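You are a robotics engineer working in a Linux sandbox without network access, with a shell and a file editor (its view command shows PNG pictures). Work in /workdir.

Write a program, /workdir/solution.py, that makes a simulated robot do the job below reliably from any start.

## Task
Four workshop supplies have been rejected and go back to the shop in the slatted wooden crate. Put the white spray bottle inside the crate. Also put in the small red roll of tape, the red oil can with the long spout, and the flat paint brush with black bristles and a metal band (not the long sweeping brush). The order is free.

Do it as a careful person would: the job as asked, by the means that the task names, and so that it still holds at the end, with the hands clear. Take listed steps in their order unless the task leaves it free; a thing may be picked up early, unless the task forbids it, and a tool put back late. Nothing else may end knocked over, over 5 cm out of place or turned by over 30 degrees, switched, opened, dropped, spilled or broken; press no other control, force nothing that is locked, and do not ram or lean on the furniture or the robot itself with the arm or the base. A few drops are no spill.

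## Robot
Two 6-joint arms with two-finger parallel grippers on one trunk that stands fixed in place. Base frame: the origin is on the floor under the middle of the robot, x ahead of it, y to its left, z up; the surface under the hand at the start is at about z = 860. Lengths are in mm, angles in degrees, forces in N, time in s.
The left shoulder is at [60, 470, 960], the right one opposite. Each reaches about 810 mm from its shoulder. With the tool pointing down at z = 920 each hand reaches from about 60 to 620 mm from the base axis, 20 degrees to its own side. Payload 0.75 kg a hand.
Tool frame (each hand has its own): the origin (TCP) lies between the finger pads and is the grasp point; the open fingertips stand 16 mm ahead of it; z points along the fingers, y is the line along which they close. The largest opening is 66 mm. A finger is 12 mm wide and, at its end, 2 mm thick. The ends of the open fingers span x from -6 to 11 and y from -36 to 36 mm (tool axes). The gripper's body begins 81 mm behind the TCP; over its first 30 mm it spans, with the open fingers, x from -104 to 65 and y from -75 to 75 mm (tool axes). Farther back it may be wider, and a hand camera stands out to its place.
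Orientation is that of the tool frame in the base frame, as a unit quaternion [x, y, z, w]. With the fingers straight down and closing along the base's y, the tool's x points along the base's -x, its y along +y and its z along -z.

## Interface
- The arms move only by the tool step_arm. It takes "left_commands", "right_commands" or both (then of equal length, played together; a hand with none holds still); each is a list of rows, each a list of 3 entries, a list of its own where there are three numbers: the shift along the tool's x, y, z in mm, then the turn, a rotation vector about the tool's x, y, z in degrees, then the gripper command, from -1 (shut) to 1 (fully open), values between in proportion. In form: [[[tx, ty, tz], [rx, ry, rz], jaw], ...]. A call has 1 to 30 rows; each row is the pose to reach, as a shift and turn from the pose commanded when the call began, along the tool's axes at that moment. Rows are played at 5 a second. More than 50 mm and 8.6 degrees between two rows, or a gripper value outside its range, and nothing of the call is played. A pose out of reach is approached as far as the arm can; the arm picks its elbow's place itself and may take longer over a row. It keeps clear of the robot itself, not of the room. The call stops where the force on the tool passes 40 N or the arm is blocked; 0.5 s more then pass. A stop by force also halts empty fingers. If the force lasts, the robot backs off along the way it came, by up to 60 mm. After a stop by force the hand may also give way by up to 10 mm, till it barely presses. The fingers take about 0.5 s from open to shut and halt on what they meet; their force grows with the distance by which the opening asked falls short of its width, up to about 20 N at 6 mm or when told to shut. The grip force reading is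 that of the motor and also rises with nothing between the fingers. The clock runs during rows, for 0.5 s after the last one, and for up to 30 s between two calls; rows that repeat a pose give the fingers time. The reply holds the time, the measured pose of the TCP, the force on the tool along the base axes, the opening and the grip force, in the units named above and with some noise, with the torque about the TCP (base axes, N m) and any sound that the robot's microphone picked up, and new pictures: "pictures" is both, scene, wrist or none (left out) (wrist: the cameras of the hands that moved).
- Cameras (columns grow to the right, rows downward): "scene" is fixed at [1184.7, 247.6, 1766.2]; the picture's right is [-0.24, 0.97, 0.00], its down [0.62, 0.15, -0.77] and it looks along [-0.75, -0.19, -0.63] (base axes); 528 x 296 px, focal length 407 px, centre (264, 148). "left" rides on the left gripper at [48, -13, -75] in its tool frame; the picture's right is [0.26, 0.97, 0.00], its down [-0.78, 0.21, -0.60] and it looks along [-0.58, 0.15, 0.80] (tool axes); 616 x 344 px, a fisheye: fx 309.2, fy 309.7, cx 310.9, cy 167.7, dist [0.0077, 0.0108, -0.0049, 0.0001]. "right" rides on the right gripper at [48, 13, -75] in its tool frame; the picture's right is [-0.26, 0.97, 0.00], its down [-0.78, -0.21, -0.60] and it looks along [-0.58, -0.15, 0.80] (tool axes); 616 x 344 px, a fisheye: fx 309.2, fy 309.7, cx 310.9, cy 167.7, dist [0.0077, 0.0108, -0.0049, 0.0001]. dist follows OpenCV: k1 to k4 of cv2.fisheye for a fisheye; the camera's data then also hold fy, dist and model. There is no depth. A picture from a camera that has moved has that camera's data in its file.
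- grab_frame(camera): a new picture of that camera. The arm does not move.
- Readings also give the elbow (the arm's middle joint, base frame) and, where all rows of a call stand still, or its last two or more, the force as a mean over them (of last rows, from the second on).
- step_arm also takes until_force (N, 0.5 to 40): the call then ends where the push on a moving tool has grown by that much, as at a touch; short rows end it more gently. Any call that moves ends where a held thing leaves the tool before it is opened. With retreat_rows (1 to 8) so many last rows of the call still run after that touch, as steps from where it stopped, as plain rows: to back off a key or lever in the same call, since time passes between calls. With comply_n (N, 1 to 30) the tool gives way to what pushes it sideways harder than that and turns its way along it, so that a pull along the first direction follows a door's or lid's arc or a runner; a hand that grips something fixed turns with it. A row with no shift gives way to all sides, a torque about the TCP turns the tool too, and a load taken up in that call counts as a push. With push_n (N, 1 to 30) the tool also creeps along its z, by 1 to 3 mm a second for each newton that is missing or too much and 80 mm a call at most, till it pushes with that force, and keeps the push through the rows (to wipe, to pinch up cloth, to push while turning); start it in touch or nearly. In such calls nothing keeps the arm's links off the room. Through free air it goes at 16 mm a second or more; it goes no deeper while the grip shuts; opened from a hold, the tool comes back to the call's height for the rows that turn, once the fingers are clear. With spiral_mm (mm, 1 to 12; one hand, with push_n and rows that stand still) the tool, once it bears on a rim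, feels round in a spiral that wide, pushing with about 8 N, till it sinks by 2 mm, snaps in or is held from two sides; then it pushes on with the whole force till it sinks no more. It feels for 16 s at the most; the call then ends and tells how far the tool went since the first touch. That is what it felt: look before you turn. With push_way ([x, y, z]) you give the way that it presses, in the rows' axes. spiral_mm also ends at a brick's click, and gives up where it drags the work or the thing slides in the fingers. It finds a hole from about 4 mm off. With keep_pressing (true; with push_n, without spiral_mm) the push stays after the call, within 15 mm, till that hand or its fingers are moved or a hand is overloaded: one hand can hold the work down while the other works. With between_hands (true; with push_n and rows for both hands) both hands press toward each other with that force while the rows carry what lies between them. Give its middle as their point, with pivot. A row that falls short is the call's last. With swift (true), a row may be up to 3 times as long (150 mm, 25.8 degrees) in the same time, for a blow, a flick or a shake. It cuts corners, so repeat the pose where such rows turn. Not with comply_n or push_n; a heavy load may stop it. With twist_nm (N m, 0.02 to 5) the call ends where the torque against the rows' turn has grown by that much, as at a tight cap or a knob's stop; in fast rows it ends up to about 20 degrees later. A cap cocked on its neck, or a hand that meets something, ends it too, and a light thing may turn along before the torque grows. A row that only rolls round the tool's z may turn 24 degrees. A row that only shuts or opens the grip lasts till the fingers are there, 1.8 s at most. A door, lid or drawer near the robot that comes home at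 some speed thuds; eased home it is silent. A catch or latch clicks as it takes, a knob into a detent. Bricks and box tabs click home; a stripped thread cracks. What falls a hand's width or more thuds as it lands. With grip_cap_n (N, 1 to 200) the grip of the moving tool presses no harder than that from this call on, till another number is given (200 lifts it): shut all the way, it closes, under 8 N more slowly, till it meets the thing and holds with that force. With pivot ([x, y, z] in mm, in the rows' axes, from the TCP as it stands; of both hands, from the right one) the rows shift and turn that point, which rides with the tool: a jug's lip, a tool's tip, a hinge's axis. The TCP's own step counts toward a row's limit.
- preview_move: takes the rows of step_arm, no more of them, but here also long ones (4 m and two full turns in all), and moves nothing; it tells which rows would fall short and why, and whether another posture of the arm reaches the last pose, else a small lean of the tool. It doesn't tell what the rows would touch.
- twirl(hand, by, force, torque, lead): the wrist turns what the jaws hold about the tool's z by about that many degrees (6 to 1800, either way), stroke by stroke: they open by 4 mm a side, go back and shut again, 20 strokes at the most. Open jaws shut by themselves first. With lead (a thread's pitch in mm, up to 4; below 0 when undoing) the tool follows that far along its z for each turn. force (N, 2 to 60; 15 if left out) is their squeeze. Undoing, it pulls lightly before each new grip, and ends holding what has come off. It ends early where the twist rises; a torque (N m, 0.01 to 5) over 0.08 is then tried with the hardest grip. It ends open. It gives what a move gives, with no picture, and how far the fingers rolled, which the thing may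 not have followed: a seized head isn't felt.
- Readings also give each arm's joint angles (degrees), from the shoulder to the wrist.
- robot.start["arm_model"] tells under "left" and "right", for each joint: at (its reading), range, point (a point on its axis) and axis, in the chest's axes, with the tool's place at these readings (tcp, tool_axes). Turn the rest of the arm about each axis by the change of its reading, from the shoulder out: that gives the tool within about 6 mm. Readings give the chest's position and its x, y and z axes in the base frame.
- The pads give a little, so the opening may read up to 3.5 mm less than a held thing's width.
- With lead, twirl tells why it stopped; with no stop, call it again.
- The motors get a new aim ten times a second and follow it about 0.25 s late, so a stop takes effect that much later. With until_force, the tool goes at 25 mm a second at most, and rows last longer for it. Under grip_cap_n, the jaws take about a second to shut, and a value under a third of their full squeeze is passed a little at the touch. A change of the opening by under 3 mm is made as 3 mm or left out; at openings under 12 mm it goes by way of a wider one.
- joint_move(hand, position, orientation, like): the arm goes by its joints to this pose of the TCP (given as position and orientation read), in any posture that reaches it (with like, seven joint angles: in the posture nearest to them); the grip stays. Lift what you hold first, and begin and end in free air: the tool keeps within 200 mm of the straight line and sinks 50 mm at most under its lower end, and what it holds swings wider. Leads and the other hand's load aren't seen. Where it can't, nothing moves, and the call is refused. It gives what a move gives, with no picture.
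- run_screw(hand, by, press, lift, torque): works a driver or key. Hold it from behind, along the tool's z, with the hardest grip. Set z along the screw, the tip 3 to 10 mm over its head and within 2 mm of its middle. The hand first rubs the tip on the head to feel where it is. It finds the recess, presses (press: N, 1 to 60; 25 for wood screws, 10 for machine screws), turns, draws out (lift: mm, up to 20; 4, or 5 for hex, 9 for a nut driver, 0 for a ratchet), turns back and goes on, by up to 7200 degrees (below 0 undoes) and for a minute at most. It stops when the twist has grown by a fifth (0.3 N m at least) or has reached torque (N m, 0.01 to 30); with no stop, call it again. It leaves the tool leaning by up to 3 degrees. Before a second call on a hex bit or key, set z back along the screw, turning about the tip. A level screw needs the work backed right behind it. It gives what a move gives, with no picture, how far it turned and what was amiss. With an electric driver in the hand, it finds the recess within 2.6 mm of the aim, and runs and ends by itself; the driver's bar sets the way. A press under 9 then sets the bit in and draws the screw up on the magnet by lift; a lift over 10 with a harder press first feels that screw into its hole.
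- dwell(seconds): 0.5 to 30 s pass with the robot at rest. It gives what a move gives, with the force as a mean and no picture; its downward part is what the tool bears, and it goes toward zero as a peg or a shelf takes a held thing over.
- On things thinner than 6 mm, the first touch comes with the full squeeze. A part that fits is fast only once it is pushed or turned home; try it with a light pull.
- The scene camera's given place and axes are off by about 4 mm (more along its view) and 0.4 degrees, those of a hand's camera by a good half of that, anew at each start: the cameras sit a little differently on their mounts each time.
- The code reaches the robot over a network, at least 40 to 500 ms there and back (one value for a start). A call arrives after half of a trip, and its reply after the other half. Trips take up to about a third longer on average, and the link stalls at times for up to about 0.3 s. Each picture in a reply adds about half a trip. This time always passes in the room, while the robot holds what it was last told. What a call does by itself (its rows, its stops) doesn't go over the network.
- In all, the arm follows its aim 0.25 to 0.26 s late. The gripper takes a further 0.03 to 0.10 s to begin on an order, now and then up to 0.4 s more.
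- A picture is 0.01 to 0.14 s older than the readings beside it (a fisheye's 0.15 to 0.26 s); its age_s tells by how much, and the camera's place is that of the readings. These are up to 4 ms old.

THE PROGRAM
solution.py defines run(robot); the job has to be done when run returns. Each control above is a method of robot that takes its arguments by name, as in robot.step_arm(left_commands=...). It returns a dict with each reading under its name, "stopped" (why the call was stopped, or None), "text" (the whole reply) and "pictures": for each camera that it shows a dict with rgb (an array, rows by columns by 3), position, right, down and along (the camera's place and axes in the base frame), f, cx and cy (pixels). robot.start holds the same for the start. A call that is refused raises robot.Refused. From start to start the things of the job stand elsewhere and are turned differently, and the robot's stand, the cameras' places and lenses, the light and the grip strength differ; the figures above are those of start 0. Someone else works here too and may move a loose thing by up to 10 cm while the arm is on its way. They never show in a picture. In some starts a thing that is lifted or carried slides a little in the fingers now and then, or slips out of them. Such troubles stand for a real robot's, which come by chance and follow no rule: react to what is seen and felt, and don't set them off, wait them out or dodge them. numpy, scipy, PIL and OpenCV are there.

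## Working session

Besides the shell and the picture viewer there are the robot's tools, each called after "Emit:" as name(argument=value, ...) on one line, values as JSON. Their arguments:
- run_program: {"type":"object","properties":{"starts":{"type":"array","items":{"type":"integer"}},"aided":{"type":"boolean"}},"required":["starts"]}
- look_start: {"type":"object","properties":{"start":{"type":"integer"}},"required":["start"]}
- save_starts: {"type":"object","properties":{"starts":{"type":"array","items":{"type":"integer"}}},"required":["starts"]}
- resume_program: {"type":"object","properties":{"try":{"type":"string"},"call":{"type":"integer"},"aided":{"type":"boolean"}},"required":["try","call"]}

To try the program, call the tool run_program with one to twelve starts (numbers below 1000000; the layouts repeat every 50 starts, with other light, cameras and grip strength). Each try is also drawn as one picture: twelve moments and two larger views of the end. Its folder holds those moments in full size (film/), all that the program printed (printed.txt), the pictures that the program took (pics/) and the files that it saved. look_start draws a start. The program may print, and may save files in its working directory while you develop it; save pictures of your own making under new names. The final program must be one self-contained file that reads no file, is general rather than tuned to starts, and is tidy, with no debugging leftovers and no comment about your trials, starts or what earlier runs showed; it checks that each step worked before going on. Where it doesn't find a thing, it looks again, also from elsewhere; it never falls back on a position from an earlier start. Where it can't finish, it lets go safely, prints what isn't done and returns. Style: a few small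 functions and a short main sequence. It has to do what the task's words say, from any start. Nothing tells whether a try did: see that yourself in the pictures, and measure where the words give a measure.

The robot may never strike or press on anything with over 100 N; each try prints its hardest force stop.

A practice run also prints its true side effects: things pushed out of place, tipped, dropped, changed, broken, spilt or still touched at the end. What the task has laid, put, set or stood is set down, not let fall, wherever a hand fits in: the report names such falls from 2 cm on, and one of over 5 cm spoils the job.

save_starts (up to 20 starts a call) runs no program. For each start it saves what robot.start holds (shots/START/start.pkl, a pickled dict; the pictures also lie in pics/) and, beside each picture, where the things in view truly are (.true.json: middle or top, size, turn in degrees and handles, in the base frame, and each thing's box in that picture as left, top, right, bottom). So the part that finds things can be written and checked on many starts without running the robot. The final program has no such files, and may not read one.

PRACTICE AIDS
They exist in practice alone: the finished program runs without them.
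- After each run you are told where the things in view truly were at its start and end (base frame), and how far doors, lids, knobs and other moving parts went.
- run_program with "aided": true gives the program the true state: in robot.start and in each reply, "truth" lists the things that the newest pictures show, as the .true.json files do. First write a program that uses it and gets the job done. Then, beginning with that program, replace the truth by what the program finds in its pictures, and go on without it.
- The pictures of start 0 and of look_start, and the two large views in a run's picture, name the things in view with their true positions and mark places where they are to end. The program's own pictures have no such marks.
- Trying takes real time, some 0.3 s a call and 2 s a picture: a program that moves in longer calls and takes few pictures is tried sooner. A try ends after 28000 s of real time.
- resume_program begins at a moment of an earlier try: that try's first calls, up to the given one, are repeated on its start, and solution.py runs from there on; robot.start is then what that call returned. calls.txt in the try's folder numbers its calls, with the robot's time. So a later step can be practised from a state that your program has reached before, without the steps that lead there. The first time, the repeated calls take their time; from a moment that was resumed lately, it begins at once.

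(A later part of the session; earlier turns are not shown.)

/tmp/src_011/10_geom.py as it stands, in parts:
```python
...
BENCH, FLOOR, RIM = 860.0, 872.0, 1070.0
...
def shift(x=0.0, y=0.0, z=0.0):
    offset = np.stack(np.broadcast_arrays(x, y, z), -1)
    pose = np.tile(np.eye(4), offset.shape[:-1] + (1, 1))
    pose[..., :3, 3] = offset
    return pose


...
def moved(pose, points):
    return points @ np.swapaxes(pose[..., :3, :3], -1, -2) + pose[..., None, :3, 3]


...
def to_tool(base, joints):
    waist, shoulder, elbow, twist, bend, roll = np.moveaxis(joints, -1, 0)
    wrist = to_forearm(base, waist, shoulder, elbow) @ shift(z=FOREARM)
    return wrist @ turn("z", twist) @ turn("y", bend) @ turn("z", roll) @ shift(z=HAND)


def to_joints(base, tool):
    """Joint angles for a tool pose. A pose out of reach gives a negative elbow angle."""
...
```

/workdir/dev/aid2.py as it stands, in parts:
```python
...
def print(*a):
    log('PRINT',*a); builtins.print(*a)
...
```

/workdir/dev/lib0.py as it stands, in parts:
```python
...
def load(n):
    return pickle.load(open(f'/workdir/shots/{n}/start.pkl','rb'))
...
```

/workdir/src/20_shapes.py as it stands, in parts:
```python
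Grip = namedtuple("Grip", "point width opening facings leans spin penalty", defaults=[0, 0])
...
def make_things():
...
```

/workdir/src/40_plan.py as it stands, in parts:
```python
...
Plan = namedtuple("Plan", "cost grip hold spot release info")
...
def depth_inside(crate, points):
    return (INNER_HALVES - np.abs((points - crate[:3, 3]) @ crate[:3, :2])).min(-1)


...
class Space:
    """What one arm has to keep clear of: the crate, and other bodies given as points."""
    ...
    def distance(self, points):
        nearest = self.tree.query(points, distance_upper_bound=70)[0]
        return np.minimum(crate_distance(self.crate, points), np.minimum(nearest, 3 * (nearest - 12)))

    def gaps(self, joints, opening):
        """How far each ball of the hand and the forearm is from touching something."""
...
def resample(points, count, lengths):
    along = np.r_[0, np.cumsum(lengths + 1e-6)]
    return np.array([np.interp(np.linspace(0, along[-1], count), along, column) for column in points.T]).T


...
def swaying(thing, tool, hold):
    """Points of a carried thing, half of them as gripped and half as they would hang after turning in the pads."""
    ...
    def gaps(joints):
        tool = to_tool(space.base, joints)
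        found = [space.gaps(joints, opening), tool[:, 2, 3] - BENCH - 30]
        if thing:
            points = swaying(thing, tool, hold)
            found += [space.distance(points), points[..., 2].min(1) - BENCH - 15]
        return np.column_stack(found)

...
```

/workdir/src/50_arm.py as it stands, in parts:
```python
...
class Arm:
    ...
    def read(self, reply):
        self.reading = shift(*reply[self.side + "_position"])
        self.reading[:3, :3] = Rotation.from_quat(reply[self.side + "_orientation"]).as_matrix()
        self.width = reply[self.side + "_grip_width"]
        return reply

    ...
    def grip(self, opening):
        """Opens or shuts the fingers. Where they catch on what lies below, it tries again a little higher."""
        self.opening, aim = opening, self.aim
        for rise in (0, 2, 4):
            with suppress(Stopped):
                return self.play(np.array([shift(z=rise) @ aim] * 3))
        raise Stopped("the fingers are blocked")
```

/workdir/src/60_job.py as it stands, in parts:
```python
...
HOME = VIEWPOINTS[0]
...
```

```bash
cd /workdir && sed -n '/#183/,/#215/p' runs/011_start12/log.txt | cut -c1-200; cat runs/011_start12/printed.txt | head -20
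```

```text
   #183 grab_frame {'camera': 'scene'}
F watch oil can [470.  308.1 860. ] 136 err [-1.3 -5.1] -4 d [-1.  -5.3] seen 2 rel 0.89 0.86/36 0.78/90
   #184 step_arm left 4 t 384.4 p [466.9 323.8 977.9] f [-11.7   2.5  -0.2] w 66.0 0.1  
   #185 step_arm left 3 t 385.8 p [472.  316.4 967.8] f [-11.8   2.6   0.5] w 66.0 0.1  
M at [-1.1 -0.3 -0.3]
   #186 step_arm left 3 t 387.5 p [475.2 315.4 972.9] f [-8.6  0.7  3.1] w 39.1 33.1  
   #187 grab_frame {'camera': 'scene'}
C [ 0. -0.  0.] [0.79, 0.79]
   #188 step_arm left 6 t 390.2 p [ 476.7  316.1 1015.1] f [  0.2  -1.5 -13.3] w 39.1 32.9  
T oil can [497.0, 293.0, 995.0] 140.0 0 [902.0, 1089.0]
gaps [22, 22, 22]
   #189 step_arm left 20 t 395.9 p [ 481.1  295.8 1228.2] f [ 6.7 -1.7  8.9] w 0.0 25.5 stopped in row 11 (left hand): the held thing left the tool; the commanded pose is now the measured one ['heard:
T oil can [538.0, 228.0, 952.0] -167.0 36 [844.0, 1061.0]
STOP stopped in row 11 (left hand): the held thing left the tool; the commanded pose is now the measured one
   #190 step_arm left 3 t 397.8 p [ 481.6  296.3 1227.5] f [-0.1 -1.7 -0.3] w 58.9 0.1  
T oil can [514.0, 284.0, 953.0] -168.0 0 [860.0, 1046.0]
   #191 step_arm left 5 t 399.6 p [ 478.7  297.2 1276.3] f [-13.4   2.5 -15.9] w 58.9 0.2  
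   #192 step_arm left 3 t 401.2 p [ 479.1  297.6 1277.3] f [-12.7   3.5 -16.3] w 66.0 0.2  
   #194 grab_frame {'camera': 'left'}
gaps [88, 88, 88]
   #195 step_arm left 16 t 407.6 p [ 297.2  465.  1201.9] f [11.6  0.  10.9] w 66.0 0.1  
   #196 step_arm left 16 t 411.7 p [ 444.4  559.7 1194.8] f [-17.6  -4.8 -17. ] w 66.0 0.0  
   #198 grab_frame {'camera': 'left'}
   #199 step_arm left 20 t 418.7 p [ 271.3  158.7 1242.3] f [  8.5 -13.3  16.7] w 66.0 0.1  
   #201 grab_frame {'camera': 'left'}
   #202 step_arm left 11 t 423.7 p [ 178.5  348.5 1212.6] f [ 3.8 -0.9 10.5] w 66.0 0.1  
   #204 grab_frame {'camera': 'left'}
   #205 step_arm left 8 t 428.2 p [ 296.5  465.  1198.7] f [ -8.1  -1.6 -13.8] w 66.0 0.1  
   #206 grab_frame {'camera': 'scene'}
F locate oil can [484.9 279.5 860. ] -170 err [-1.4 -2. ] -2 d [ 14. -34.] seen 4  0.82/85 0.84/82 0.85/71 0.85/71 -
PRINT Setback: the oil can is not in the fingers
P direct oil can 1 cost 1.90 gaps [37. 57. 12. 11. 33.  0.] strain 1 [  0.2  44.9 -13.    0.2  -0.2  -0.3   0.    0. ] spot [546.2  10.2] 149
P ideal oil can 1 cost 1.26 gaps [37. 56. 33.  0.] strain 1 [ 0.7 45.  -5.3  0.2 -0.2 -0.3  0.   0. ] spot [547.9  11. ] 142
P turning oil can 0 cost 0.14 gaps [81. 93. 23. 41. 94. 94. 89. inf] strain 0 [  0.7  20.  -30.    0.9   0.7   0.9   0.    0. ] spot [477.9 324.1] 154
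gaps [19, 19, 19]
   #207 step_arm left 12 t 443.3 p [ 450.1  329.3 1099.2] f [2.2 0.2 6.9] w 66.0 0.1  
   #209 grab_frame {'camera': 'left'}
   #210 grab_frame {'camera': 'scene'}
F watch oil can [483.1 277.1 860. ] -169 err [-3.2 -4.3] -1 d [-1.8 -2.3] seen 2 rel 0.97 0.76/15 0.90/82
   #211 step_arm left 6 t 448.1 p [ 470.4  283.6 1015.5] f [ 1.6 -0.6  7.4] w 66.0 0.2  
   #213 grab_frame {'camera': 'left'}
   #214 grab_frame {'camera': 'scene'}
F watch oil can [484.9 279.  860. ] -170 err [-1.5 -2.5] -2 d [-0.1 -0.5] seen 2 rel 0.99 0.87/37 0.83/82
   #215 step_arm left 4 t 452.6 p [481.6 279.1 982.9] f [ 0.1 -0.1  5.1] w 66.0 0.1  
Setback: the oil can is not in the fingers
Setback: the way is blocked for the spray bottle
The paint brush is in the crate.
The roll of tape is in the crate.
The oil can is in the crate.
The spray bottle is in the crate.
```

```bash
cd /workdir && cat > dev/plan11.py <<'E'
from plan8 import *
import vis0
OLD={}
for f in sorted(glob.glob('/tmp/src_011/[1-5]*.py')): exec(open(f).read(),OLD)
OLD['log']=lambda *a:None
things={t.name:t for t in make_things()}
def test(n,tag):
    s=''
    for _,name,base,crate,bodies,src,p in pickle.load(open('/tmp/sweep_%s_%d.pkl'%(tag,n),'rb')):
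        p=Plan(*p); grip=Grip(*p.grip); t=things[name]
        if depth_inside(crate,p.spot[:3,3])<0: continue
        sp=Space(base,crate,bodies); s+=' | '+name[-3:]; sp2=Space(base,crate,bodies+[moved(p.spot,t.solid)])
        for route in (OLD['route'],vis0.route):
            if not t.upright:
                path=route(sp,to_joints(base,shift(z=40)@src@p.hold),to_joints(base,shift(z=25)@p.release@p.hold),grip.width,RIM+grip.point[2]+45,t,p.hold)
                d=resample(path,6*len(path),np.ones(len(path)-1)); s+=' %2.0f,%2.0f'%(sp.gaps(d,grip.width).min(),sp.distance(swaying(t,to_tool(base,d),p.hold)).min())
        for route in (OLD['route'],vis0.route):
            path=route(sp2,to_joints(base,shift(z=45)@p.release@p.hold),HOME,66,RIM+90)
            d=resample(path,6*len(path),np.ones(len(path)-1)); s+=' h%2.0f'%(sp2.gaps(d,66).min())
    print('%2d'%n,s,flush=True)
for n in map(int,sys.argv[2:]): test(n,sys.argv[1])
E
cd dev; export OMP_NUM_THREADS=1; (python plan11.py a 0 1 2 3 4 8 11 > /tmp/a1.txt 2>&1 &) ; time python plan11.py a 15 17 20 25 34 35 38 > /tmp/a2.txt 2>&1; sleep 5; cat /tmp/a1.txt /tmp/a2.txt
```

```text
 0  | ush 22,36 22,36 h22 h22 | ape 25,29 25,29 h25 h25 | can h17 h17 | tle h25 h25
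 1  | ush 19,35 19,35 h19 h19 | ape 17,22 17,22 h21 h21 | can h14 h14 | tle h25 h25
 2  | ush 15,38 15,38 h15 h15 | ape 39,61 39,61 h33 h33 | can h19 h19 | tle h25 h25
 3  | ush 26,26 26,26 h26 h26 | ape 14,57 14,57 h17 h17 | can h24 h24 | tle h25 h25
 4  | ush 20,35 20,35 h20 h20 | ape 37,39 37,39 h32 h32 | can h 4 h 4 | tle h25 h25
 8  | ush  9,15  9,15 h 9 h 9 | ape 28,31 28,31 h29 h29 | can h23 h23 | tle h25 h25
11  | ush 33,32 33,32 h33 h33 | ape 21,29 21,29 h21 h21 | can h22 h22 | tle h25 h25
15  | ush 26,38 26,38 h26 h26 | ape 19,55 19,55 h23 h23 | can h15 h15 | tle h25 h25
17  | ush 12,29 12,29 h12 h12 | ape 31,37 31,37 h41 h41 | can h 9 h 9 | tle h25 h25
20  | ush 38,31 38,31 h44 h44 | ape 31,41 31,41 h32 h32 | can h23 h23 | tle h25 h25
25  | ush 11,29 11,29 h11 h11 | ape 22,34 22,34 h23 h23 | can h 8 h 8 | tle h25 h25
34  | ush 18,39 18,39 h18 h18 | ape 23,37 23,37 h23 h23 | can h13 h13 | tle h25 h25
35  | ush 12,18 12,18 h12 h12 | ape 31,43 31,42 h31 h31 | can h25 h25 | tle h25 h25
38  | ush 20,35 20,35 h20 h20 | ape 20,58 20,58 h22 h22 | can h23 h23 | tle h25 h25
real	1m46.117s
user	1m36.334s
sys	0m8.838s
```

Emit:
run_program(starts=[0,12,34,5,22,26], aided=true)

```text
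start 0: the program ran to its end; ended at 412 s after 212 calls; force stops 0; side effects: none; picture: runs/013_start0/film.png
truly, at the start (base frame, mm): spray bottle middle [472.0, -266.0, 995.0], turned 86.0 degrees; wooden crate middle [520.0, -40.0, 965.0], turned -180.0 degrees; insulating tape middle [427.0, -409.0, 869.0], turned 158.0 degrees; oil can middle [397.0, 215.0, 953.0], turned 153.0 degrees; paint brush middle [395.0, 420.0, 868.0], turned 71.0 degrees; spray bottle trigger middle [469.0, -303.0, 1085.0], turned to -0.0 degrees (shut 0.0, open 20.0); hex bolt middle [532.0, -438.0, 888.0], turned -163.0 degrees; hex bolt middle [552.0, -373.0, 866.0], turned -109.0 degrees; hex bolt middle [553.0, -321.0, 866.0], turned 83.0 degrees; hex nut middle [588.0, -432.0, 864.0], turned 180.0 degrees; pine test block middle [585.0, 600.0, 879.0], turned -177.0 degrees; 9/16 inch spanner middle [615.0, 395.0, 864.0], turned -172.0 degrees; hex nut middle [601.0, -344.0, 864.0], turned -134.0 degrees; hex nut middle [618.0, -369.0, 864.0], turned -157.0 degrees
truly, at the end (base frame, mm): spray bottle middle [620.0, -108.0, 1007.0], turned 23.0 degrees; wooden crate middle [520.0, -40.0, 965.0], turned 180.0 degrees; insulating tape middle [398.0, -92.0, 881.0], turned 23.0 degrees; oil can middle [574.0, -29.0, 965.0], turned 158.0 degrees; paint brush middle [459.0, -26.0, 880.0], turned -53.0 degrees; hex bolt middle [532.0, -438.0, 888.0], turned -163.0 degrees; hex bolt middle [552.0, -373.0, 866.0], turned -109.0 degrees; hex bolt middle [553.0, -321.0, 866.0], turned 83.0 degrees; hex nut middle [588.0, -432.0, 864.0], turned 180.0 degrees; pine test block middle [585.0, 600.0, 879.0], turned -177.0 degrees
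truly, parts that move: spray bottle trigger turns from 0 (shut) to 20 (open) degrees: -0 at the start, -0 to -0 on the way, -0 at the end; hanger wheel turns from 0 (shut) to 360 (open) degrees: 0 at the start, 0 to 0 on the way, 0 at the end
The paint brush is in the crate.
The roll of tape is in the crate.
The oil can is in the crate.
The spray bottle is in the crate.

start 12: the program ran to its end; ended at 1031 s after 526 calls; force stops 0; side effects: none; picture: runs/013_start12/film.png
truly, at the start (base frame, mm): spray bottle middle [438.0, -326.0, 995.0], turned -114.0 degrees; wooden crate middle [513.0, 34.0, 965.0], turned -4.0 degrees; insulating tape middle [325.0, -362.0, 869.0], turned 110.0 degrees; oil can middle [438.0, 257.0, 953.0], turned -4.0 degrees; paint brush middle [331.0, 445.0, 868.0], turned 103.0 degrees; spray bottle trigger middle [453.0, -292.0, 1085.0], turned to -0.0 degrees (shut 0.0, open 20.0); hex bolt middle [532.0, -388.0, 888.0], turned -163.0 degrees; hex nut middle [588.0, -382.0, 864.0], turned 180.0 degrees; 9/16 inch spanner middle [615.0, 445.0, 864.0], turned -172.0 degrees; pine test block middle [585.0, 650.0, 879.0], turned -177.0 degrees
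truly, at the end (base frame, mm): spray bottle middle [357.0, -415.0, 887.0], turned -179.0 degrees; wooden crate middle [513.0, 34.0, 965.0], turned -4.0 degrees; insulating tape middle [412.0, -26.0, 881.0], turned 77.0 degrees; oil can middle [583.0, 66.0, 965.0], turned 174.0 degrees; paint brush middle [459.0, 42.0, 880.0], turned -46.0 degrees; spray bottle trigger middle [394.0, -505.0, 885.0], turned to -0.0 degrees (shut 0.0, open 20.0); hex bolt middle [532.0, -388.0, 888.0], turned -163.0 degrees; hex nut middle [588.0, -382.0, 864.0], turned 180.0 degrees
truly, parts that move: spray bottle trigger turns from 0 (shut) to 20 (open) degrees: -0 at the start, -0 to -0 on the way, -0 at the end; hanger wheel turns from 0 (shut) to 360 (open) degrees: 0 at the start, 0 to 0 on the way, 0 at the end
Setback: the spray bottle is not in the fingers
The paint brush is in the crate.
The roll of tape is in the crate.
The oil can is in the crate.
The spray bottle is NOT in the crate.

start 34: the program ran to its end; ended at 515 s after 273 calls; force stops 0; side effects: none; picture: runs/013_start34/film.png
truly, at the start (base frame, mm): spray bottle middle [427.0, -298.0, 995.0], turned 98.0 degrees; wooden crate middle [549.0, -36.0, 965.0], turned 0.0 degrees; insulating tape middle [499.0, -436.0, 869.0], turned -58.0 degrees; oil can middle [443.0, 172.0, 953.0], turned -178.0 degrees; paint brush middle [415.0, 383.0, 868.0], turned -3.0 degrees; spray bottle trigger middle [433.0, -335.0, 1085.0], turned to -0.0 degrees (shut 0.0, open 20.0); hex bolt middle [582.0, -438.0, 888.0], turned -163.0 degrees; hex bolt middle [602.0, -373.0, 866.0], turned -109.0 degrees; hex bolt middle [603.0, -321.0, 866.0], turned 83.0 degrees; hex nut middle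 [638.0, -432.0, 864.0], turned 180.0 degrees
truly, at the end (base frame, mm): spray bottle middle [621.0, -117.0, 1007.0], turned 29.0 degrees; wooden crate middle [549.0, -36.0, 965.0], turned 0.0 degrees; insulating tape middle [433.0, -103.0, 881.0], turned 115.0 degrees; oil can middle [541.0, 30.0, 965.0], turned 152.0 degrees; paint brush middle [487.0, -29.0, 880.0], turned -54.0 degrees; hex bolt middle [582.0, -438.0, 888.0], turned -163.0 degrees
truly, parts that move: spray bottle trigger turns from 0 (shut) to 20 (open) degrees: -0 at the start, -0 to -0 on the way, -0 at the end; hanger wheel turns from 0 (shut) to 360 (open) degrees: 0 at the start, 0 to 0 on the way, 0 at the end
Setback: the roll of tape has been moved
The paint brush is in the crate.
The roll of tape is in the crate.
The oil can is in the crate.
The spray bottle is in the crate.

start 5: the program ran to its end; ended at 533 s after 284 calls; force stops 0; side effects: none; picture: runs/013_start5/film.png
truly, at the start (base frame, mm): spray bottle middle [347.0, -270.0, 995.0], turned 171.0 degrees; wooden crate middle [520.0, 10.0, 965.0], turned -180.0 degrees; insulating tape middle [451.0, -344.0, 869.0], turned -1.0 degrees; oil can middle [393.0, 263.0, 953.0], turned -170.0 degrees; paint brush middle [387.0, 480.0, 868.0], turned 128.0 degrees; spray bottle trigger middle [384.0, -276.0, 1085.0], turned to -0.0 degrees (shut 0.0, open 20.0); hex bolt middle [532.0, -388.0, 888.0], turned -163.0 degrees; hex bolt middle [552.0, -323.0, 866.0], turned -109.0 degrees; hex nut middle [588.0, -382.0, 864.0], turned 180.0 degrees; 9/16 inch spanner middle [615.0, 445.0, 864.0], turned -172.0 degrees; hex bolt middle [553.0, -271.0, 866.0], turned 83.0 degrees; pine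 test block middle [585.0, 650.0, 879.0], turned -177.0 degrees
truly, at the end (base frame, mm): spray bottle middle [607.0, -72.0, 1007.0], turned -150.0 degrees; wooden crate middle [520.0, 10.0, 965.0], turned 180.0 degrees; insulating tape middle [403.0, -35.0, 881.0], turned 66.0 degrees; oil can middle [597.0, 12.0, 965.0], turned 164.0 degrees; paint brush middle [468.0, 16.0, 880.0], turned -51.0 degrees; hex bolt middle [532.0, -388.0, 888.0], turned -163.0 degrees; hex bolt middle [552.0, -323.0, 866.0], turned -109.0 degrees
truly, parts that move: spray bottle trigger turns from 0 (shut) to 20 (open) degrees: -0 at the start, -0 to -0 on the way, -0 at the end; hanger wheel turns from 0 (shut) to 360 (open) degrees: 0 at the start, 0 to 0 on the way, 0 at the end
The paint brush is in the crate.
The roll of tape is in the crate.
The oil can is in the crate.
The spray bottle is in the crate.

start 22: the program ran to its end; ended at 1276 s after 748 calls; force stops 8, the hardest at 42 N; side effects: none; picture: runs/013_start22/film.png
truly, at the start (base frame, mm): spray bottle middle [368.0, -298.0, 995.0], turned -80.0 degrees; wooden crate middle [520.0, -40.0, 965.0], turned -180.0 degrees; insulating tape middle [352.0, -459.0, 869.0], turned 83.0 degrees; oil can middle [542.0, 241.0, 953.0], turned -85.0 degrees; paint brush middle [418.0, 399.0, 868.0], turned -110.0 degrees; spray bottle trigger middle [361.0, -261.0, 1085.0], turned to -0.0 degrees (shut 0.0, open 20.0); hex bolt middle [532.0, -438.0, 888.0], turned -163.0 degrees; hex bolt middle [552.0, -373.0, 866.0], turned -109.0 degrees; hex bolt middle [553.0, -321.0, 866.0], turned 83.0 degrees; hex nut middle [588.0, -432.0, 864.0], turned 180.0 degrees; pine test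 block middle [585.0, 600.0, 879.0], turned -177.0 degrees; 9/16 inch spanner middle [615.0, 395.0, 864.0], turned -172.0 degrees; hex nut middle [601.0, -344.0, 864.0], turned -134.0 degrees; hex bolt middle [552.0, -254.0, 866.0], turned -143.0 degrees; hex nut middle [618.0, -369.0, 864.0], turned -157.0 degrees
truly, at the end (base frame, mm): spray bottle middle [401.0, 27.0, 1007.0], turned -133.0 degrees; wooden crate middle [520.0, -40.0, 965.0], turned -180.0 degrees; insulating tape middle [421.0, -59.0, 881.0], turned 136.0 degrees; oil can middle [271.0, 141.0, 869.0], turned -78.0 degrees; paint brush middle [489.0, 396.0, 868.0], turned -111.0 degrees; hex bolt middle [532.0, -438.0, 888.0], turned -163.0 degrees; pine test block middle [584.0, 598.0, 879.0], turned -176.0 degrees; hex bolt middle [552.0, -373.0, 866.0], turned -109.0 degrees; 9/16 inch spanner middle [615.0, 395.0, 864.0], turned -172.0 degrees; spray bottle trigger middle [426.0, 54.0, 1097.0], turned to -0.0 degrees (shut 0.0, open 20.0)
truly, parts that move: spray bottle trigger turns from 0 (shut) to 20 (open) degrees: -0 at the start, -0 to -0 on the way, -0 at the end
Setback: the paint brush has been moved
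Setback: stopped in row 4 (left hand): the force on the tool passed its limit at 41 N (the readings are from after the stop); the commanded pose is now the measured one
Setback: stopped in row 5 (left hand): the force on the tool passed its limit at 40 N (the readings are from after the stop); the commanded pose is now the measured one
Setback: stopped in row 5 (left hand): the force on the tool passed its limit at 42 N (the readings are from after the stop); the commanded pose is now the measured one
Setback: stopped in row 5 (left hand): the force on the tool passed its limit at 42 N (the readings are from after the stop); the commanded pose is now the measured one
Setback: stopped in row 5 (left hand): the force on the tool passed its limit at 41 N (the readings are from after the stop); the commanded pose is now the measured one
Setback: stopped in row 5 (left hand): the force on the tool passed its limit at 42 N (the readings are from after the stop); the commanded pose is now the measured one
Setback: stopped in row 5 (left hand): the force on the tool passed its limit at 41 N (the readings are from after the stop); the commanded pose is now the measured one
Setback: stopped in row 5 (left hand): the force on the tool passed its limit at 40 N (the readings are from after the stop); the commanded pose is now the measured one
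Setback: the oil can is not in the fingers
Setback: the oil can has been moved
Setback: the oil can has been moved
Setback: the oil can has been moved
Setback: the oil can has been moved
Setback: the oil can has been moved
Setback: the oil can has been moved
Setback: the spray bottle is not in the fingers
The paint brush is NOT in the crate.
The roll of tape is in the crate.
The oil can is NOT in the crate.
The spray bottle is in the crate.

start 26: the program ran to its end; ended at 500 s after 250 calls; force stops 0; side effects: none; picture: runs/013_start26/film.png
truly, at the start (base frame, mm): spray bottle middle [313.0, -394.0, 995.0], turned 1.0 degrees; wooden crate middle [470.0, -90.0, 965.0], turned -180.0 degrees; insulating tape middle [396.0, -531.0, 869.0], turned 26.0 degrees; oil can middle [419.0, 156.0, 953.0], turned -14.0 degrees; paint brush middle [404.0, 357.0, 868.0], turned -95.0 degrees; spray bottle trigger middle [276.0, -395.0, 1085.0], turned to -0.0 degrees (shut 0.0, open 20.0); hex bolt middle [482.0, -488.0, 888.0], turned -163.0 degrees; hex bolt middle [502.0, -423.0, 866.0], turned -109.0 degrees; hex bolt middle [503.0, -371.0, 866.0], turned 83.0 degrees; pine test block middle [535.0, 550.0, 879.0], turned -177.0 degrees; hex nut middle [538.0, -482.0, 864.0], turned 180.0 degrees; hex nut middle [551.0, -394.0, 864.0], turned -134.0 degrees; hex nut middle [568.0, -419.0, 864.0], turned -157.0 degrees; safety goggles middle [320.0, 790.0, 897.0], turned -80.0 degrees; 9/16 inch spanner middle [565.0, 345.0, 864.0], turned -172.0 degrees; flat washer middle [586.0, -472.0, 861.0], turned -169.0 degrees
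truly, at the end (base frame, mm): spray bottle middle [343.0, -146.0, 1007.0], turned 84.0 degrees; wooden crate middle [470.0, -90.0, 965.0], turned 180.0 degrees; insulating tape middle [560.0, -151.0, 881.0], turned -46.0 degrees; oil can middle [521.0, -95.0, 965.0], turned 120.0 degrees; paint brush middle [409.0, -80.0, 880.0], turned -51.0 degrees; spray bottle trigger middle [339.0, -182.0, 1097.0], turned to -0.0 degrees (shut 0.0, open 20.0); hex bolt middle [482.0, -488.0, 888.0], turned -163.0 degrees; hex bolt middle [502.0, -423.0, 866.0], turned -109.0 degrees; hex bolt middle [503.0, -371.0, 866.0], turned 83.0 degrees; pine test block middle [535.0, 550.0, 879.0], turned -177.0 degrees; hex nut middle [538.0, -482.0, 864.0], turned 180.0 degrees; hex nut middle [551.0, -394.0, 864.0], turned -134.0 degrees; hex nut middle [568.0, -419.0, 864.0], turned -157.0 degrees; safety goggles middle [320.0, 790.0, 897.0], turned -80.0 degrees; flat washer middle [586.0, -472.0, 861.0], turned -169.0 degrees; 9/16 inch spanner middle [565.0, 345.0, 864.0], turned -172.0 degrees
truly, parts that move: spray bottle trigger turns from 0 (shut) to 20 (open) degrees: -0 at the start, -0 to -0 on the way, -0 at the end; hanger wheel turns from 0 (shut) to 360 (open) degrees: 0 at the start, 0 to 0 on the way, 0 at the end
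The paint brush is in the crate.
The roll of tape is in the crate.
The oil can is in the crate.
The spray bottle is in the crate.
```

```bash
cd /workdir && grep -n 'not in the fingers' runs/013_start12/log.txt | head -1; L=$(grep -n 'not in the fingers' runs/013_start12/log.txt | head -1 | cut -d: -f1); sed -n "$((L-42)),$((L+2))p" runs/013_start12/log.txt | cut -c1-250 | grep -v grab_frame
```

```text
302:PRINT Setback: the spray bottle is not in the fingers
   #211 step_arm left 14 t 444.9 p [ 300.3  464.7 1197.7] f [11.3 -0.8  8.8] w 66.0 0.2  
F locate oil can [558.3  71.2 872. ] 175 err [ 3.4 -1.4] 1 d [ 2.6 -5.5] seen 3  0.92/71 0.95/67 0.79/78 0.50/8 -0.13/72
P direct spray bottle 0 cost 0.46 gaps [32. 82. 87. 86. 21. inf] strain 1 [ 1.2 59.9  0.   0.5 -0.8  0.3  0.   0. ] spot [584.4 -51.5] -151
gaps [19, 19, 19]
   #213 step_arm right 17 t 451.4 p [ 401.8 -371.8 1198.4] f [-1.6  0.4  6.9] w 65.7 0.0  
F watch spray bottle [ 440.8 -328.2  860. ] -113 err [ 4.  -2.6] 1 d [-0.6 -0.6] seen 1 rel 0.99 0.22/6 0.77/91
   #217 step_arm right 6 t 456.1 p [ 419.3 -378.6 1133.3] f [-0.6 -1.4  6. ] w 65.7 0.1  
F watch spray bottle [ 441.  -328.1  860. ] -113 err [ 4.2 -2.5] 1 d [-0.5 -0.5] seen 1 rel 0.99 -0.02/16 0.76/92
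   #221 step_arm right 4 t 460.6 p [ 429.1 -352.  1114.3] f [-0.1 -2.6  5.7] w 65.7 0.1  
   #222 step_arm right 3 t 462.1 p [ 434.6 -339.9 1107.5] f [-1.2 -2.   4.1] w 65.7 0.0  
M at [-0.1 -0.3  0. ]
   #223 step_arm right 3 t 463.9 p [ 434.9 -338.9 1106.8] f [-2.6 -0.2  4.5] w 23.9 33.0  
C [ 0.  -0.1 -0. ] [0.79, 0.79]
gaps [18, 18, 18]
   #225 step_arm right 5 t 469.4 p [ 437.8 -340.2 1139.8] f [  4.7   1.4 -15.7] w 23.9 32.8  
T spray bottle [440.0, -329.0, 1026.0] -113.0 1 [890.0, 1162.0]
M leg [ 2.5 -1.8 -7.9] [ 1.5 92.5]
   #226 step_arm right 19 t 474.7 p [ 317.9 -149.9 1427.2] f [3.2 2.3 8.2] w 0.0 24.6 stopped in row 19 (right hand): the held thing left the tool; the commanded pose is now the measured one ['heard: thud']
T spray bottle [356.0, -415.0, 887.0] -179.0 91 [857.0, 918.0]
   #227 step_arm right 3 t 476.4 p [ 318.8 -149.3 1425.9] f [ 4.8  5.4 14.7] w 45.6 0.0  
   #228 step_arm right 4 t 478.0 p [ 306.7 -157.5 1457.8] f [-3.  -1.6 -4.8] w 45.6 0.1  
   #229 step_arm right 3 t 479.6 p [ 304.8 -159.6 1459.4] f [-3.7 -2.5 -4.6] w 65.7 0.0  
gaps [88, 88, 88]
   #232 step_arm right 20 t 487.0 p [ 385.  -233.9 1264.3] f [13.5  8.3 11.5] w 65.7 0.0  
   #233 step_arm right 13 t 490.4 p [ 311.4 -472.  1202.5] f [11.7 -0.3  9.2] w 65.7 0.1  
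   #234 step_arm right 9 t 493.0 p [ 258.3 -620.3 1198.2] f [ 4.3 -3.2  7. ] w 65.7 0.2  
   #237 step_arm right 19 t 499.8 p [ 272.6 -160.4 1246.3] f [ -5.1 -10.6 -12. ] w 65.7 0.2  
   #240 step_arm right 11 t 505.0 p [ 182.4 -348.5 1211.3] f [4.1 5.5 9. ] w 65.7 0.1  
   #243 step_arm right 8 t 509.4 p [ 310.1 -472.6 1199.4] f [ -8.7   0.7 -12. ] w 65.7 0.0  
F locate spray bottle [ 446.3 -327.3  860. ] -127 err [92.4 84.3] 52 d [4.8 0.3] seen 0  - -0.20/46 -0.20/83 -0.20/85 -0.20/89
PRINT Setback: the spray bottle is not in the fingers
   #245 step_arm left 4 t 512.2 p [ 298.   438.8 1198.1] f [6.2 0.7 8.5] w 66.0 0.1  
```

```bash
cd /workdir && grep -v 'grab_frame' runs/013_start22/log.txt | awk '/^CRATE/{f=1} f' | cut -c1-210 | head -90
```

```text
CRATE [517.  -39.8] 0.2 scene [-10.5  -1.5] [0.73, 0.51] cpu 11
F locate spray bottle [ 369.8 -300.7  860. ] -77 err [3.4 1. ] 3  seen 11  0.56/121 0.72/79 0.63/88 0.67/76 0.63/80 0.72/42
skew [11.  -0.2]
F locate oil can [545.3 211.9 860. ] -87 err [ 4.6 -1.4] -2  seen 10  0.88/87 0.85/88 0.90/82 0.94/77 0.88/82 0.83/76
F locate paint brush [415.6 402.8 860. ] -110 err [1.8 3.9] -0  seen 12  0.90/67 0.94/64 0.91/65 0.97/57 0.86/64 0.88/57
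skew [-1.6  4.1]
F locate roll of tape [ 350.8 -459.1  860. ] 90 err [0.6 0.1] 7  seen 8  0.78/38 0.91/32 0.89/33 0.90/32 0.90/32 0.88/32
skew [ 2.1 -2. ]
P direct paint brush 0 cost 1.47 gaps [15. 24. 82. 79. 45.  0.] strain 0 [ 0.5 26.   0.  -0.4  0.1 -0.4 13.3  7.4] spot [458.2 -32.9] -51
P ideal paint brush 0 cost 1.45 gaps [16. 24. 42.  0.] strain 0 [ 0.6 25.6  0.  -0.4  0.1 -0.4 13.8  7.8] spot [457.4 -31.1] -52
gaps [36, 36, 36]
   #73 step_arm left 20 t 125.3 p [ 445.7  456.5 1000. ] f [ 1.6 -0.2  6.2] w 66.0 0.0  
F watch paint brush [414.8 402.3 860. ] -110 err [1.1 3.4] -0 d [-0.8 -0.5] seen 2 rel 1.00 0.95/25 0.68/71
   #77 step_arm left 6 t 128.6 p [439.3 457.5 921.3] f [ 1.2 -0.3  6. ] w 66.0 0.1  
T paint brush [485.0, 397.0, 868.0] -109.0 0 [860.0, 877.0]
T paint brush [489.0, 396.0, 868.0] -111.0 0 [860.0, 877.0]
F watch paint brush [484.9 399.  860. ] -111 err [0.1 2.9] -0 d [70.5 -2.4] seen 2 rel -0.28 0.76/30 0.64/74
   #81 step_arm left 3 t 131.5 p [438.7 457.7 920.1] f [ 0.2 -0.6  5.5] w 66.0 0.0  
   #82 step_arm left 5 t 133.0 p [438.7 458.2 962.5] f [ 3.   0.6 -7.4] w 66.0 0.1  
   #83 step_arm left 3 t 134.2 p [438.7 458.3 963.1] f [ 3.3  0.6 -7.5] w 66.0 0.0  
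gaps [77, 77, 77]
   #86 step_arm left 20 t 140.8 p [ 333.9  471.  1182.3] f [ 1.5  1.8 -7.3] w 66.0 0.0  
   #87 step_arm left 3 t 141.9 p [ 298.7  475.6 1201.3] f [ 2.4  0.3 -7.8] w 66.0 0.0  
   #88 step_arm left 17 t 145.9 p [ 234.5  548.7 1273.9] f [ 5.3 -1.3 12.3] w 66.0 0.1  
   #91 step_arm left 20 t 151.8 p [ 274.5  162.7 1240.5] f [ -5.9  12.1 -14.9] w 66.0 0.1  
   #94 step_arm left 17 t 157.0 p [ 261.   300.1 1298.7] f [ 9.4 -5.3 13.8] w 66.0 0.0  
   #97 step_arm left 14 t 161.7 p [ 300.3  475.8 1200.1] f [11.3 -0.5  9.7] w 66.0 0.0  
F locate paint brush [486.4 399.2 860. ] -111 err [1.6 3.1] -0 d [1.4 0.3] seen 5  0.86/69 0.86/67 0.88/65 0.61/75 0.74/31
skew [-0.4  2.1]
PRINT Setback: the paint brush has been moved
P direct paint brush 1 cost 1.49 gaps [18. 22. 59. 71. 44.  0.] strain 0 [ 0.7 28.3  0.  -0.1 -0.1 -0.3 13.2  7.9] spot [498.7 -54.7] -33
P ideal paint brush 0 cost 1.45 gaps [16. 24. 42.  0.] strain 0 [ 0.6 25.6  0.  -0.4  0.1 -0.4 13.8  7.8] spot [457.4 -31.1] -52
gaps [35, 35, 35]
   #99 step_arm left 20 t 173.9 p [ 529.4  495.9 1027.9] f [-20.3  -3.6  -7. ] w 66.0 0.1  
   #100 step_arm left 2 t 174.9 p [533.8 496.1 999.8] f [-15.1  -3.7  -3.1] w 66.0 0.1  
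F watch paint brush [485.2 398.  860. ] -111 err [0.4 1.9] -0 d [-1.1 -1.3] seen 2 rel 0.98 0.89/30 0.60/74
   #104 step_arm left 6 t 178.3 p [528.8 500.4 920.5] f [2.5 1.1 5.5] w 66.0 0.0  
F watch paint brush [485.2 398.  860. ] -111 err [0.4 1.9] 0 d [0.7 0.2] seen 2 rel 0.99 0.74/33 0.63/74
   #108 step_arm left 4 t 181.3 p [526.1 496.  912.4] f [15.  13.4 19.6] w 53.7 0.0  
   #109 step_arm left 5 t 182.7 p [525.7 495.9 912.4] f [-6.5 -1.5  0.8] w 54.0 0.1 stopped in row 4 (left hand): the force on the tool passed its limit at 41 N (the readings are from after the stop); the comma
   #110 step_arm left 3 t 184.0 p [526.  496.  912.7] f [-8.1 -0.9 -0.8] w 54.0 0.0  
   #111 step_arm left 5 t 185.6 p [527.  488.8 953.3] f [ 1.   0.5 -9. ] w 54.0 0.1  
   #112 step_arm left 3 t 186.9 p [527.  488.4 955. ] f [ 4.3  0.6 -6.7] w 66.0 0.0  
gaps [70, 70, 70]
   #115 step_arm left 20 t 193.4 p [ 373.8  472.8 1178.2] f [14.2  1.2 10.4] w 66.0 0.1  
   #116 step_arm left 5 t 194.9 p [ 296.7  473.1 1199.7] f [12.   0.8 10.3] w 66.0 0.0  
   #117 step_arm left 17 t 198.9 p [ 232.   547.5 1273.7] f [ 5.2 -2.2 12.7] w 66.0 0.1  
   #120 step_arm left 20 t 204.8 p [ 275.2  158.4 1237.3] f [ -6.5  12.9 -16.2] w 66.0 0.1  
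   #123 step_arm left 17 t 210.1 p [ 256.9  298.5 1300.8] f [ 9.7 -5.9 15.1] w 66.0 0.1  
   #126 step_arm left 14 t 214.8 p [ 298.9  474.5 1201.2] f [11.7  0.3 10.1] w 66.0 0.0  
F locate paint brush [485.7 399.3 860. ] -111 err [0.9 3.2] -0 d [2.3 1.7] seen 5  0.87/70 0.87/68 0.89/65 0.59/76 0.73/31
skew [-1.4  2.4]
PRINT Setback: stopped in row 4 (left hand): the force on the tool passed its limit at 41 N (the readings are from after the stop); the commanded pose is now the measured one
P direct paint brush 1 cost 1.49 gaps [18. 22. 59. 71. 44.  0.] strain 0 [ 0.7 28.3  0.  -0.1 -0.1 -0.3 13.2  7.9] spot [498.7 -54.7] -33
P ideal paint brush 0 cost 1.45 gaps [16. 24. 42.  0.] strain 0 [ 0.6 25.6  0.  -0.4  0.1 -0.4 13.8  7.8] spot [457.4 -31.1] -52
gaps [35, 35, 35]
   #128 step_arm left 20 t 224.8 p [ 529.1  499.6 1032. ] f [-17.   -3.5  -4.7] w 66.0 0.1  
   #129 step_arm left 2 t 225.8 p [ 533.9  500.7 1002.3] f [-17.7  -4.1  -5.3] w 66.0 0.1  
F watch paint brush [484.5 398.1 860. ] -111 err [-0.3  2. ] -1 d [-1.2 -1.2] seen 2 rel 0.99 0.89/30 0.61/74
   #133 step_arm left 6 t 229.1 p [530.1 500.5 924.2] f [2.8 0.9 5.9] w 66.0 0.1  
F watch paint brush [484.2 398.2 860. ] -111 err [-0.6  2.1] -0 d [-0.5  0.1] seen 2 rel 0.98 0.76/34 0.63/74
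   #137 step_arm left 5 t 232.3 p [526.6 495.3 912.3] f [16.4 12.2 19.4] w 53.7 0.1  
   #138 step_arm left 5 t 233.8 p [526.8 494.8 912.2] f [-2.6 -1.2  0.5] w 54.0 0.2 stopped in row 5 (left hand): the force on the tool passed its limit at 40 N (the readings are from after the stop); the comma
   #139 step_arm left 3 t 234.9 p [526.8 494.9 912.3] f [-6.2 -1.2 -1.5] w 54.0 0.5  
   #140 step_arm left 5 t 236.5 p [525.2 488.7 951.8] f [ 0.3  0.8 -8.4] w 54.0 0.2  
   #141 step_arm left 3 t 237.8 p [525.5 488.4 953.3] f [ 9.6  2.4 -5.3] w 66.0 0.0  
gaps [68, 68, 68]
   #144 step_arm left 20 t 244.3 p [ 374.7  472.5 1179.5] f [14.6  1.5  9.6] w 66.0 0.1  
   #145 step_arm left 5 t 245.9 p [ 298.5  472.8 1201.4] f [11.4  1.1 10.2] w 66.0 0.0  
   #146 step_arm left 14 t 249.2 p [ 277.3  160.1 1239.6] f [ -7.3  13.  -15. ] w 66.0 0.0  
   #149 step_arm left 20 t 255.1 p [ 380.6  281.1 1296.4] f [ 0.8 -0.9 -8.7] w 66.0 0.0  
   #152 step_arm left 8 t 258.7 p [ 257.4  298.7 1302.1] f [ 9.2 -5.  14.7] w 66.0 0.0  
   #155 step_arm left 14 t 263.4 p [ 297.3  473.7 1201.1] f [11.7 -1.2  9.7] w 66.0 0.1  
F locate paint brush [486.1 399.4 860. ] -111 err [1.3 3.3] 0 d [2.7 2.2] seen 5  0.87/69 0.85/68 0.71/65 0.61/75 0.73/31
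skew [-0.4  1.9]
PRINT Setback: stopped in row 5 (left hand): the force on the tool passed its limit at 40 N (the readings are from after the stop); the commanded pose is now the measured one
P direct paint brush 1 cost 1.49 gaps [18. 22. 59. 71. 44.  0.] strain 0 [ 0.7 28.3  0.  -0.1 -0.1 -0.3 13.2  7.9] spot [498.7 -54.7] -33
P ideal paint brush 0 cost 1.45 gaps [16. 24. 42.  0.] strain 0 [ 0.6 25.6  0.  -0.4  0.1 -0.4 13.8  7.8] spot [457.4 -31.1] -52
gaps [35, 35, 35]
   #157 step_arm left 20 t 273.3 p [ 528.1  501.6 1031.8] f [-18.4  -4.1  -6. ] w 66.0 0.1  
   #158 step_arm left 2 t 274.2 p [ 532.   502.6 1003.7] f [-19.7  -5.3  -5.8] w 66.0 0.1  
F watch paint brush [485.1 397.7 860. ] -111 err [0.3 1.6] -0 d [-0.9 -1.6] seen 2 rel 0.98 0.88/31 0.60/74
   #162 step_arm left 6 t 277.6 p [529.6 501.9 923.8] f [2.8 1.6 5.8] w 66.0 0.1  
F watch paint brush [485.1 397.4 860. ] -111 err [0.3 1.3] 0 d [0.6 0.6] seen 2 rel 0.99 0.75/33 0.63/75
   #166 step_arm left 5 t 280.7 p [526.8 496.2 912.4] f [14.2 12.7 22.4] w 53.4 0.1  
   #167 step_arm left 5 t 282.2 p [526.1 495.4 912.2] f [-14.2  -3.3  -3. ] w 54.0 0.7 stopped in row 5 (left hand): the force on the tool passed its limit at 42 N (the readings are from after the stop); the co
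   #168 step_arm left 3 t 283.4 p [525.9 495.7 912.4] f [-12.8  -3.1  -2.8] w 54.0 0.2  
   #169 step_arm left 5 t 285.0 p [525.5 487.9 950.5] f [ 1.2  0.9 -8.1] w 54.0 0.0  
   #170 step_arm left 3 t 286.3 p [525.4 487.7 951.6] f [ 2.9  0.3 -7.9] w 66.0 0.0  
gaps [67, 67, 67]
```

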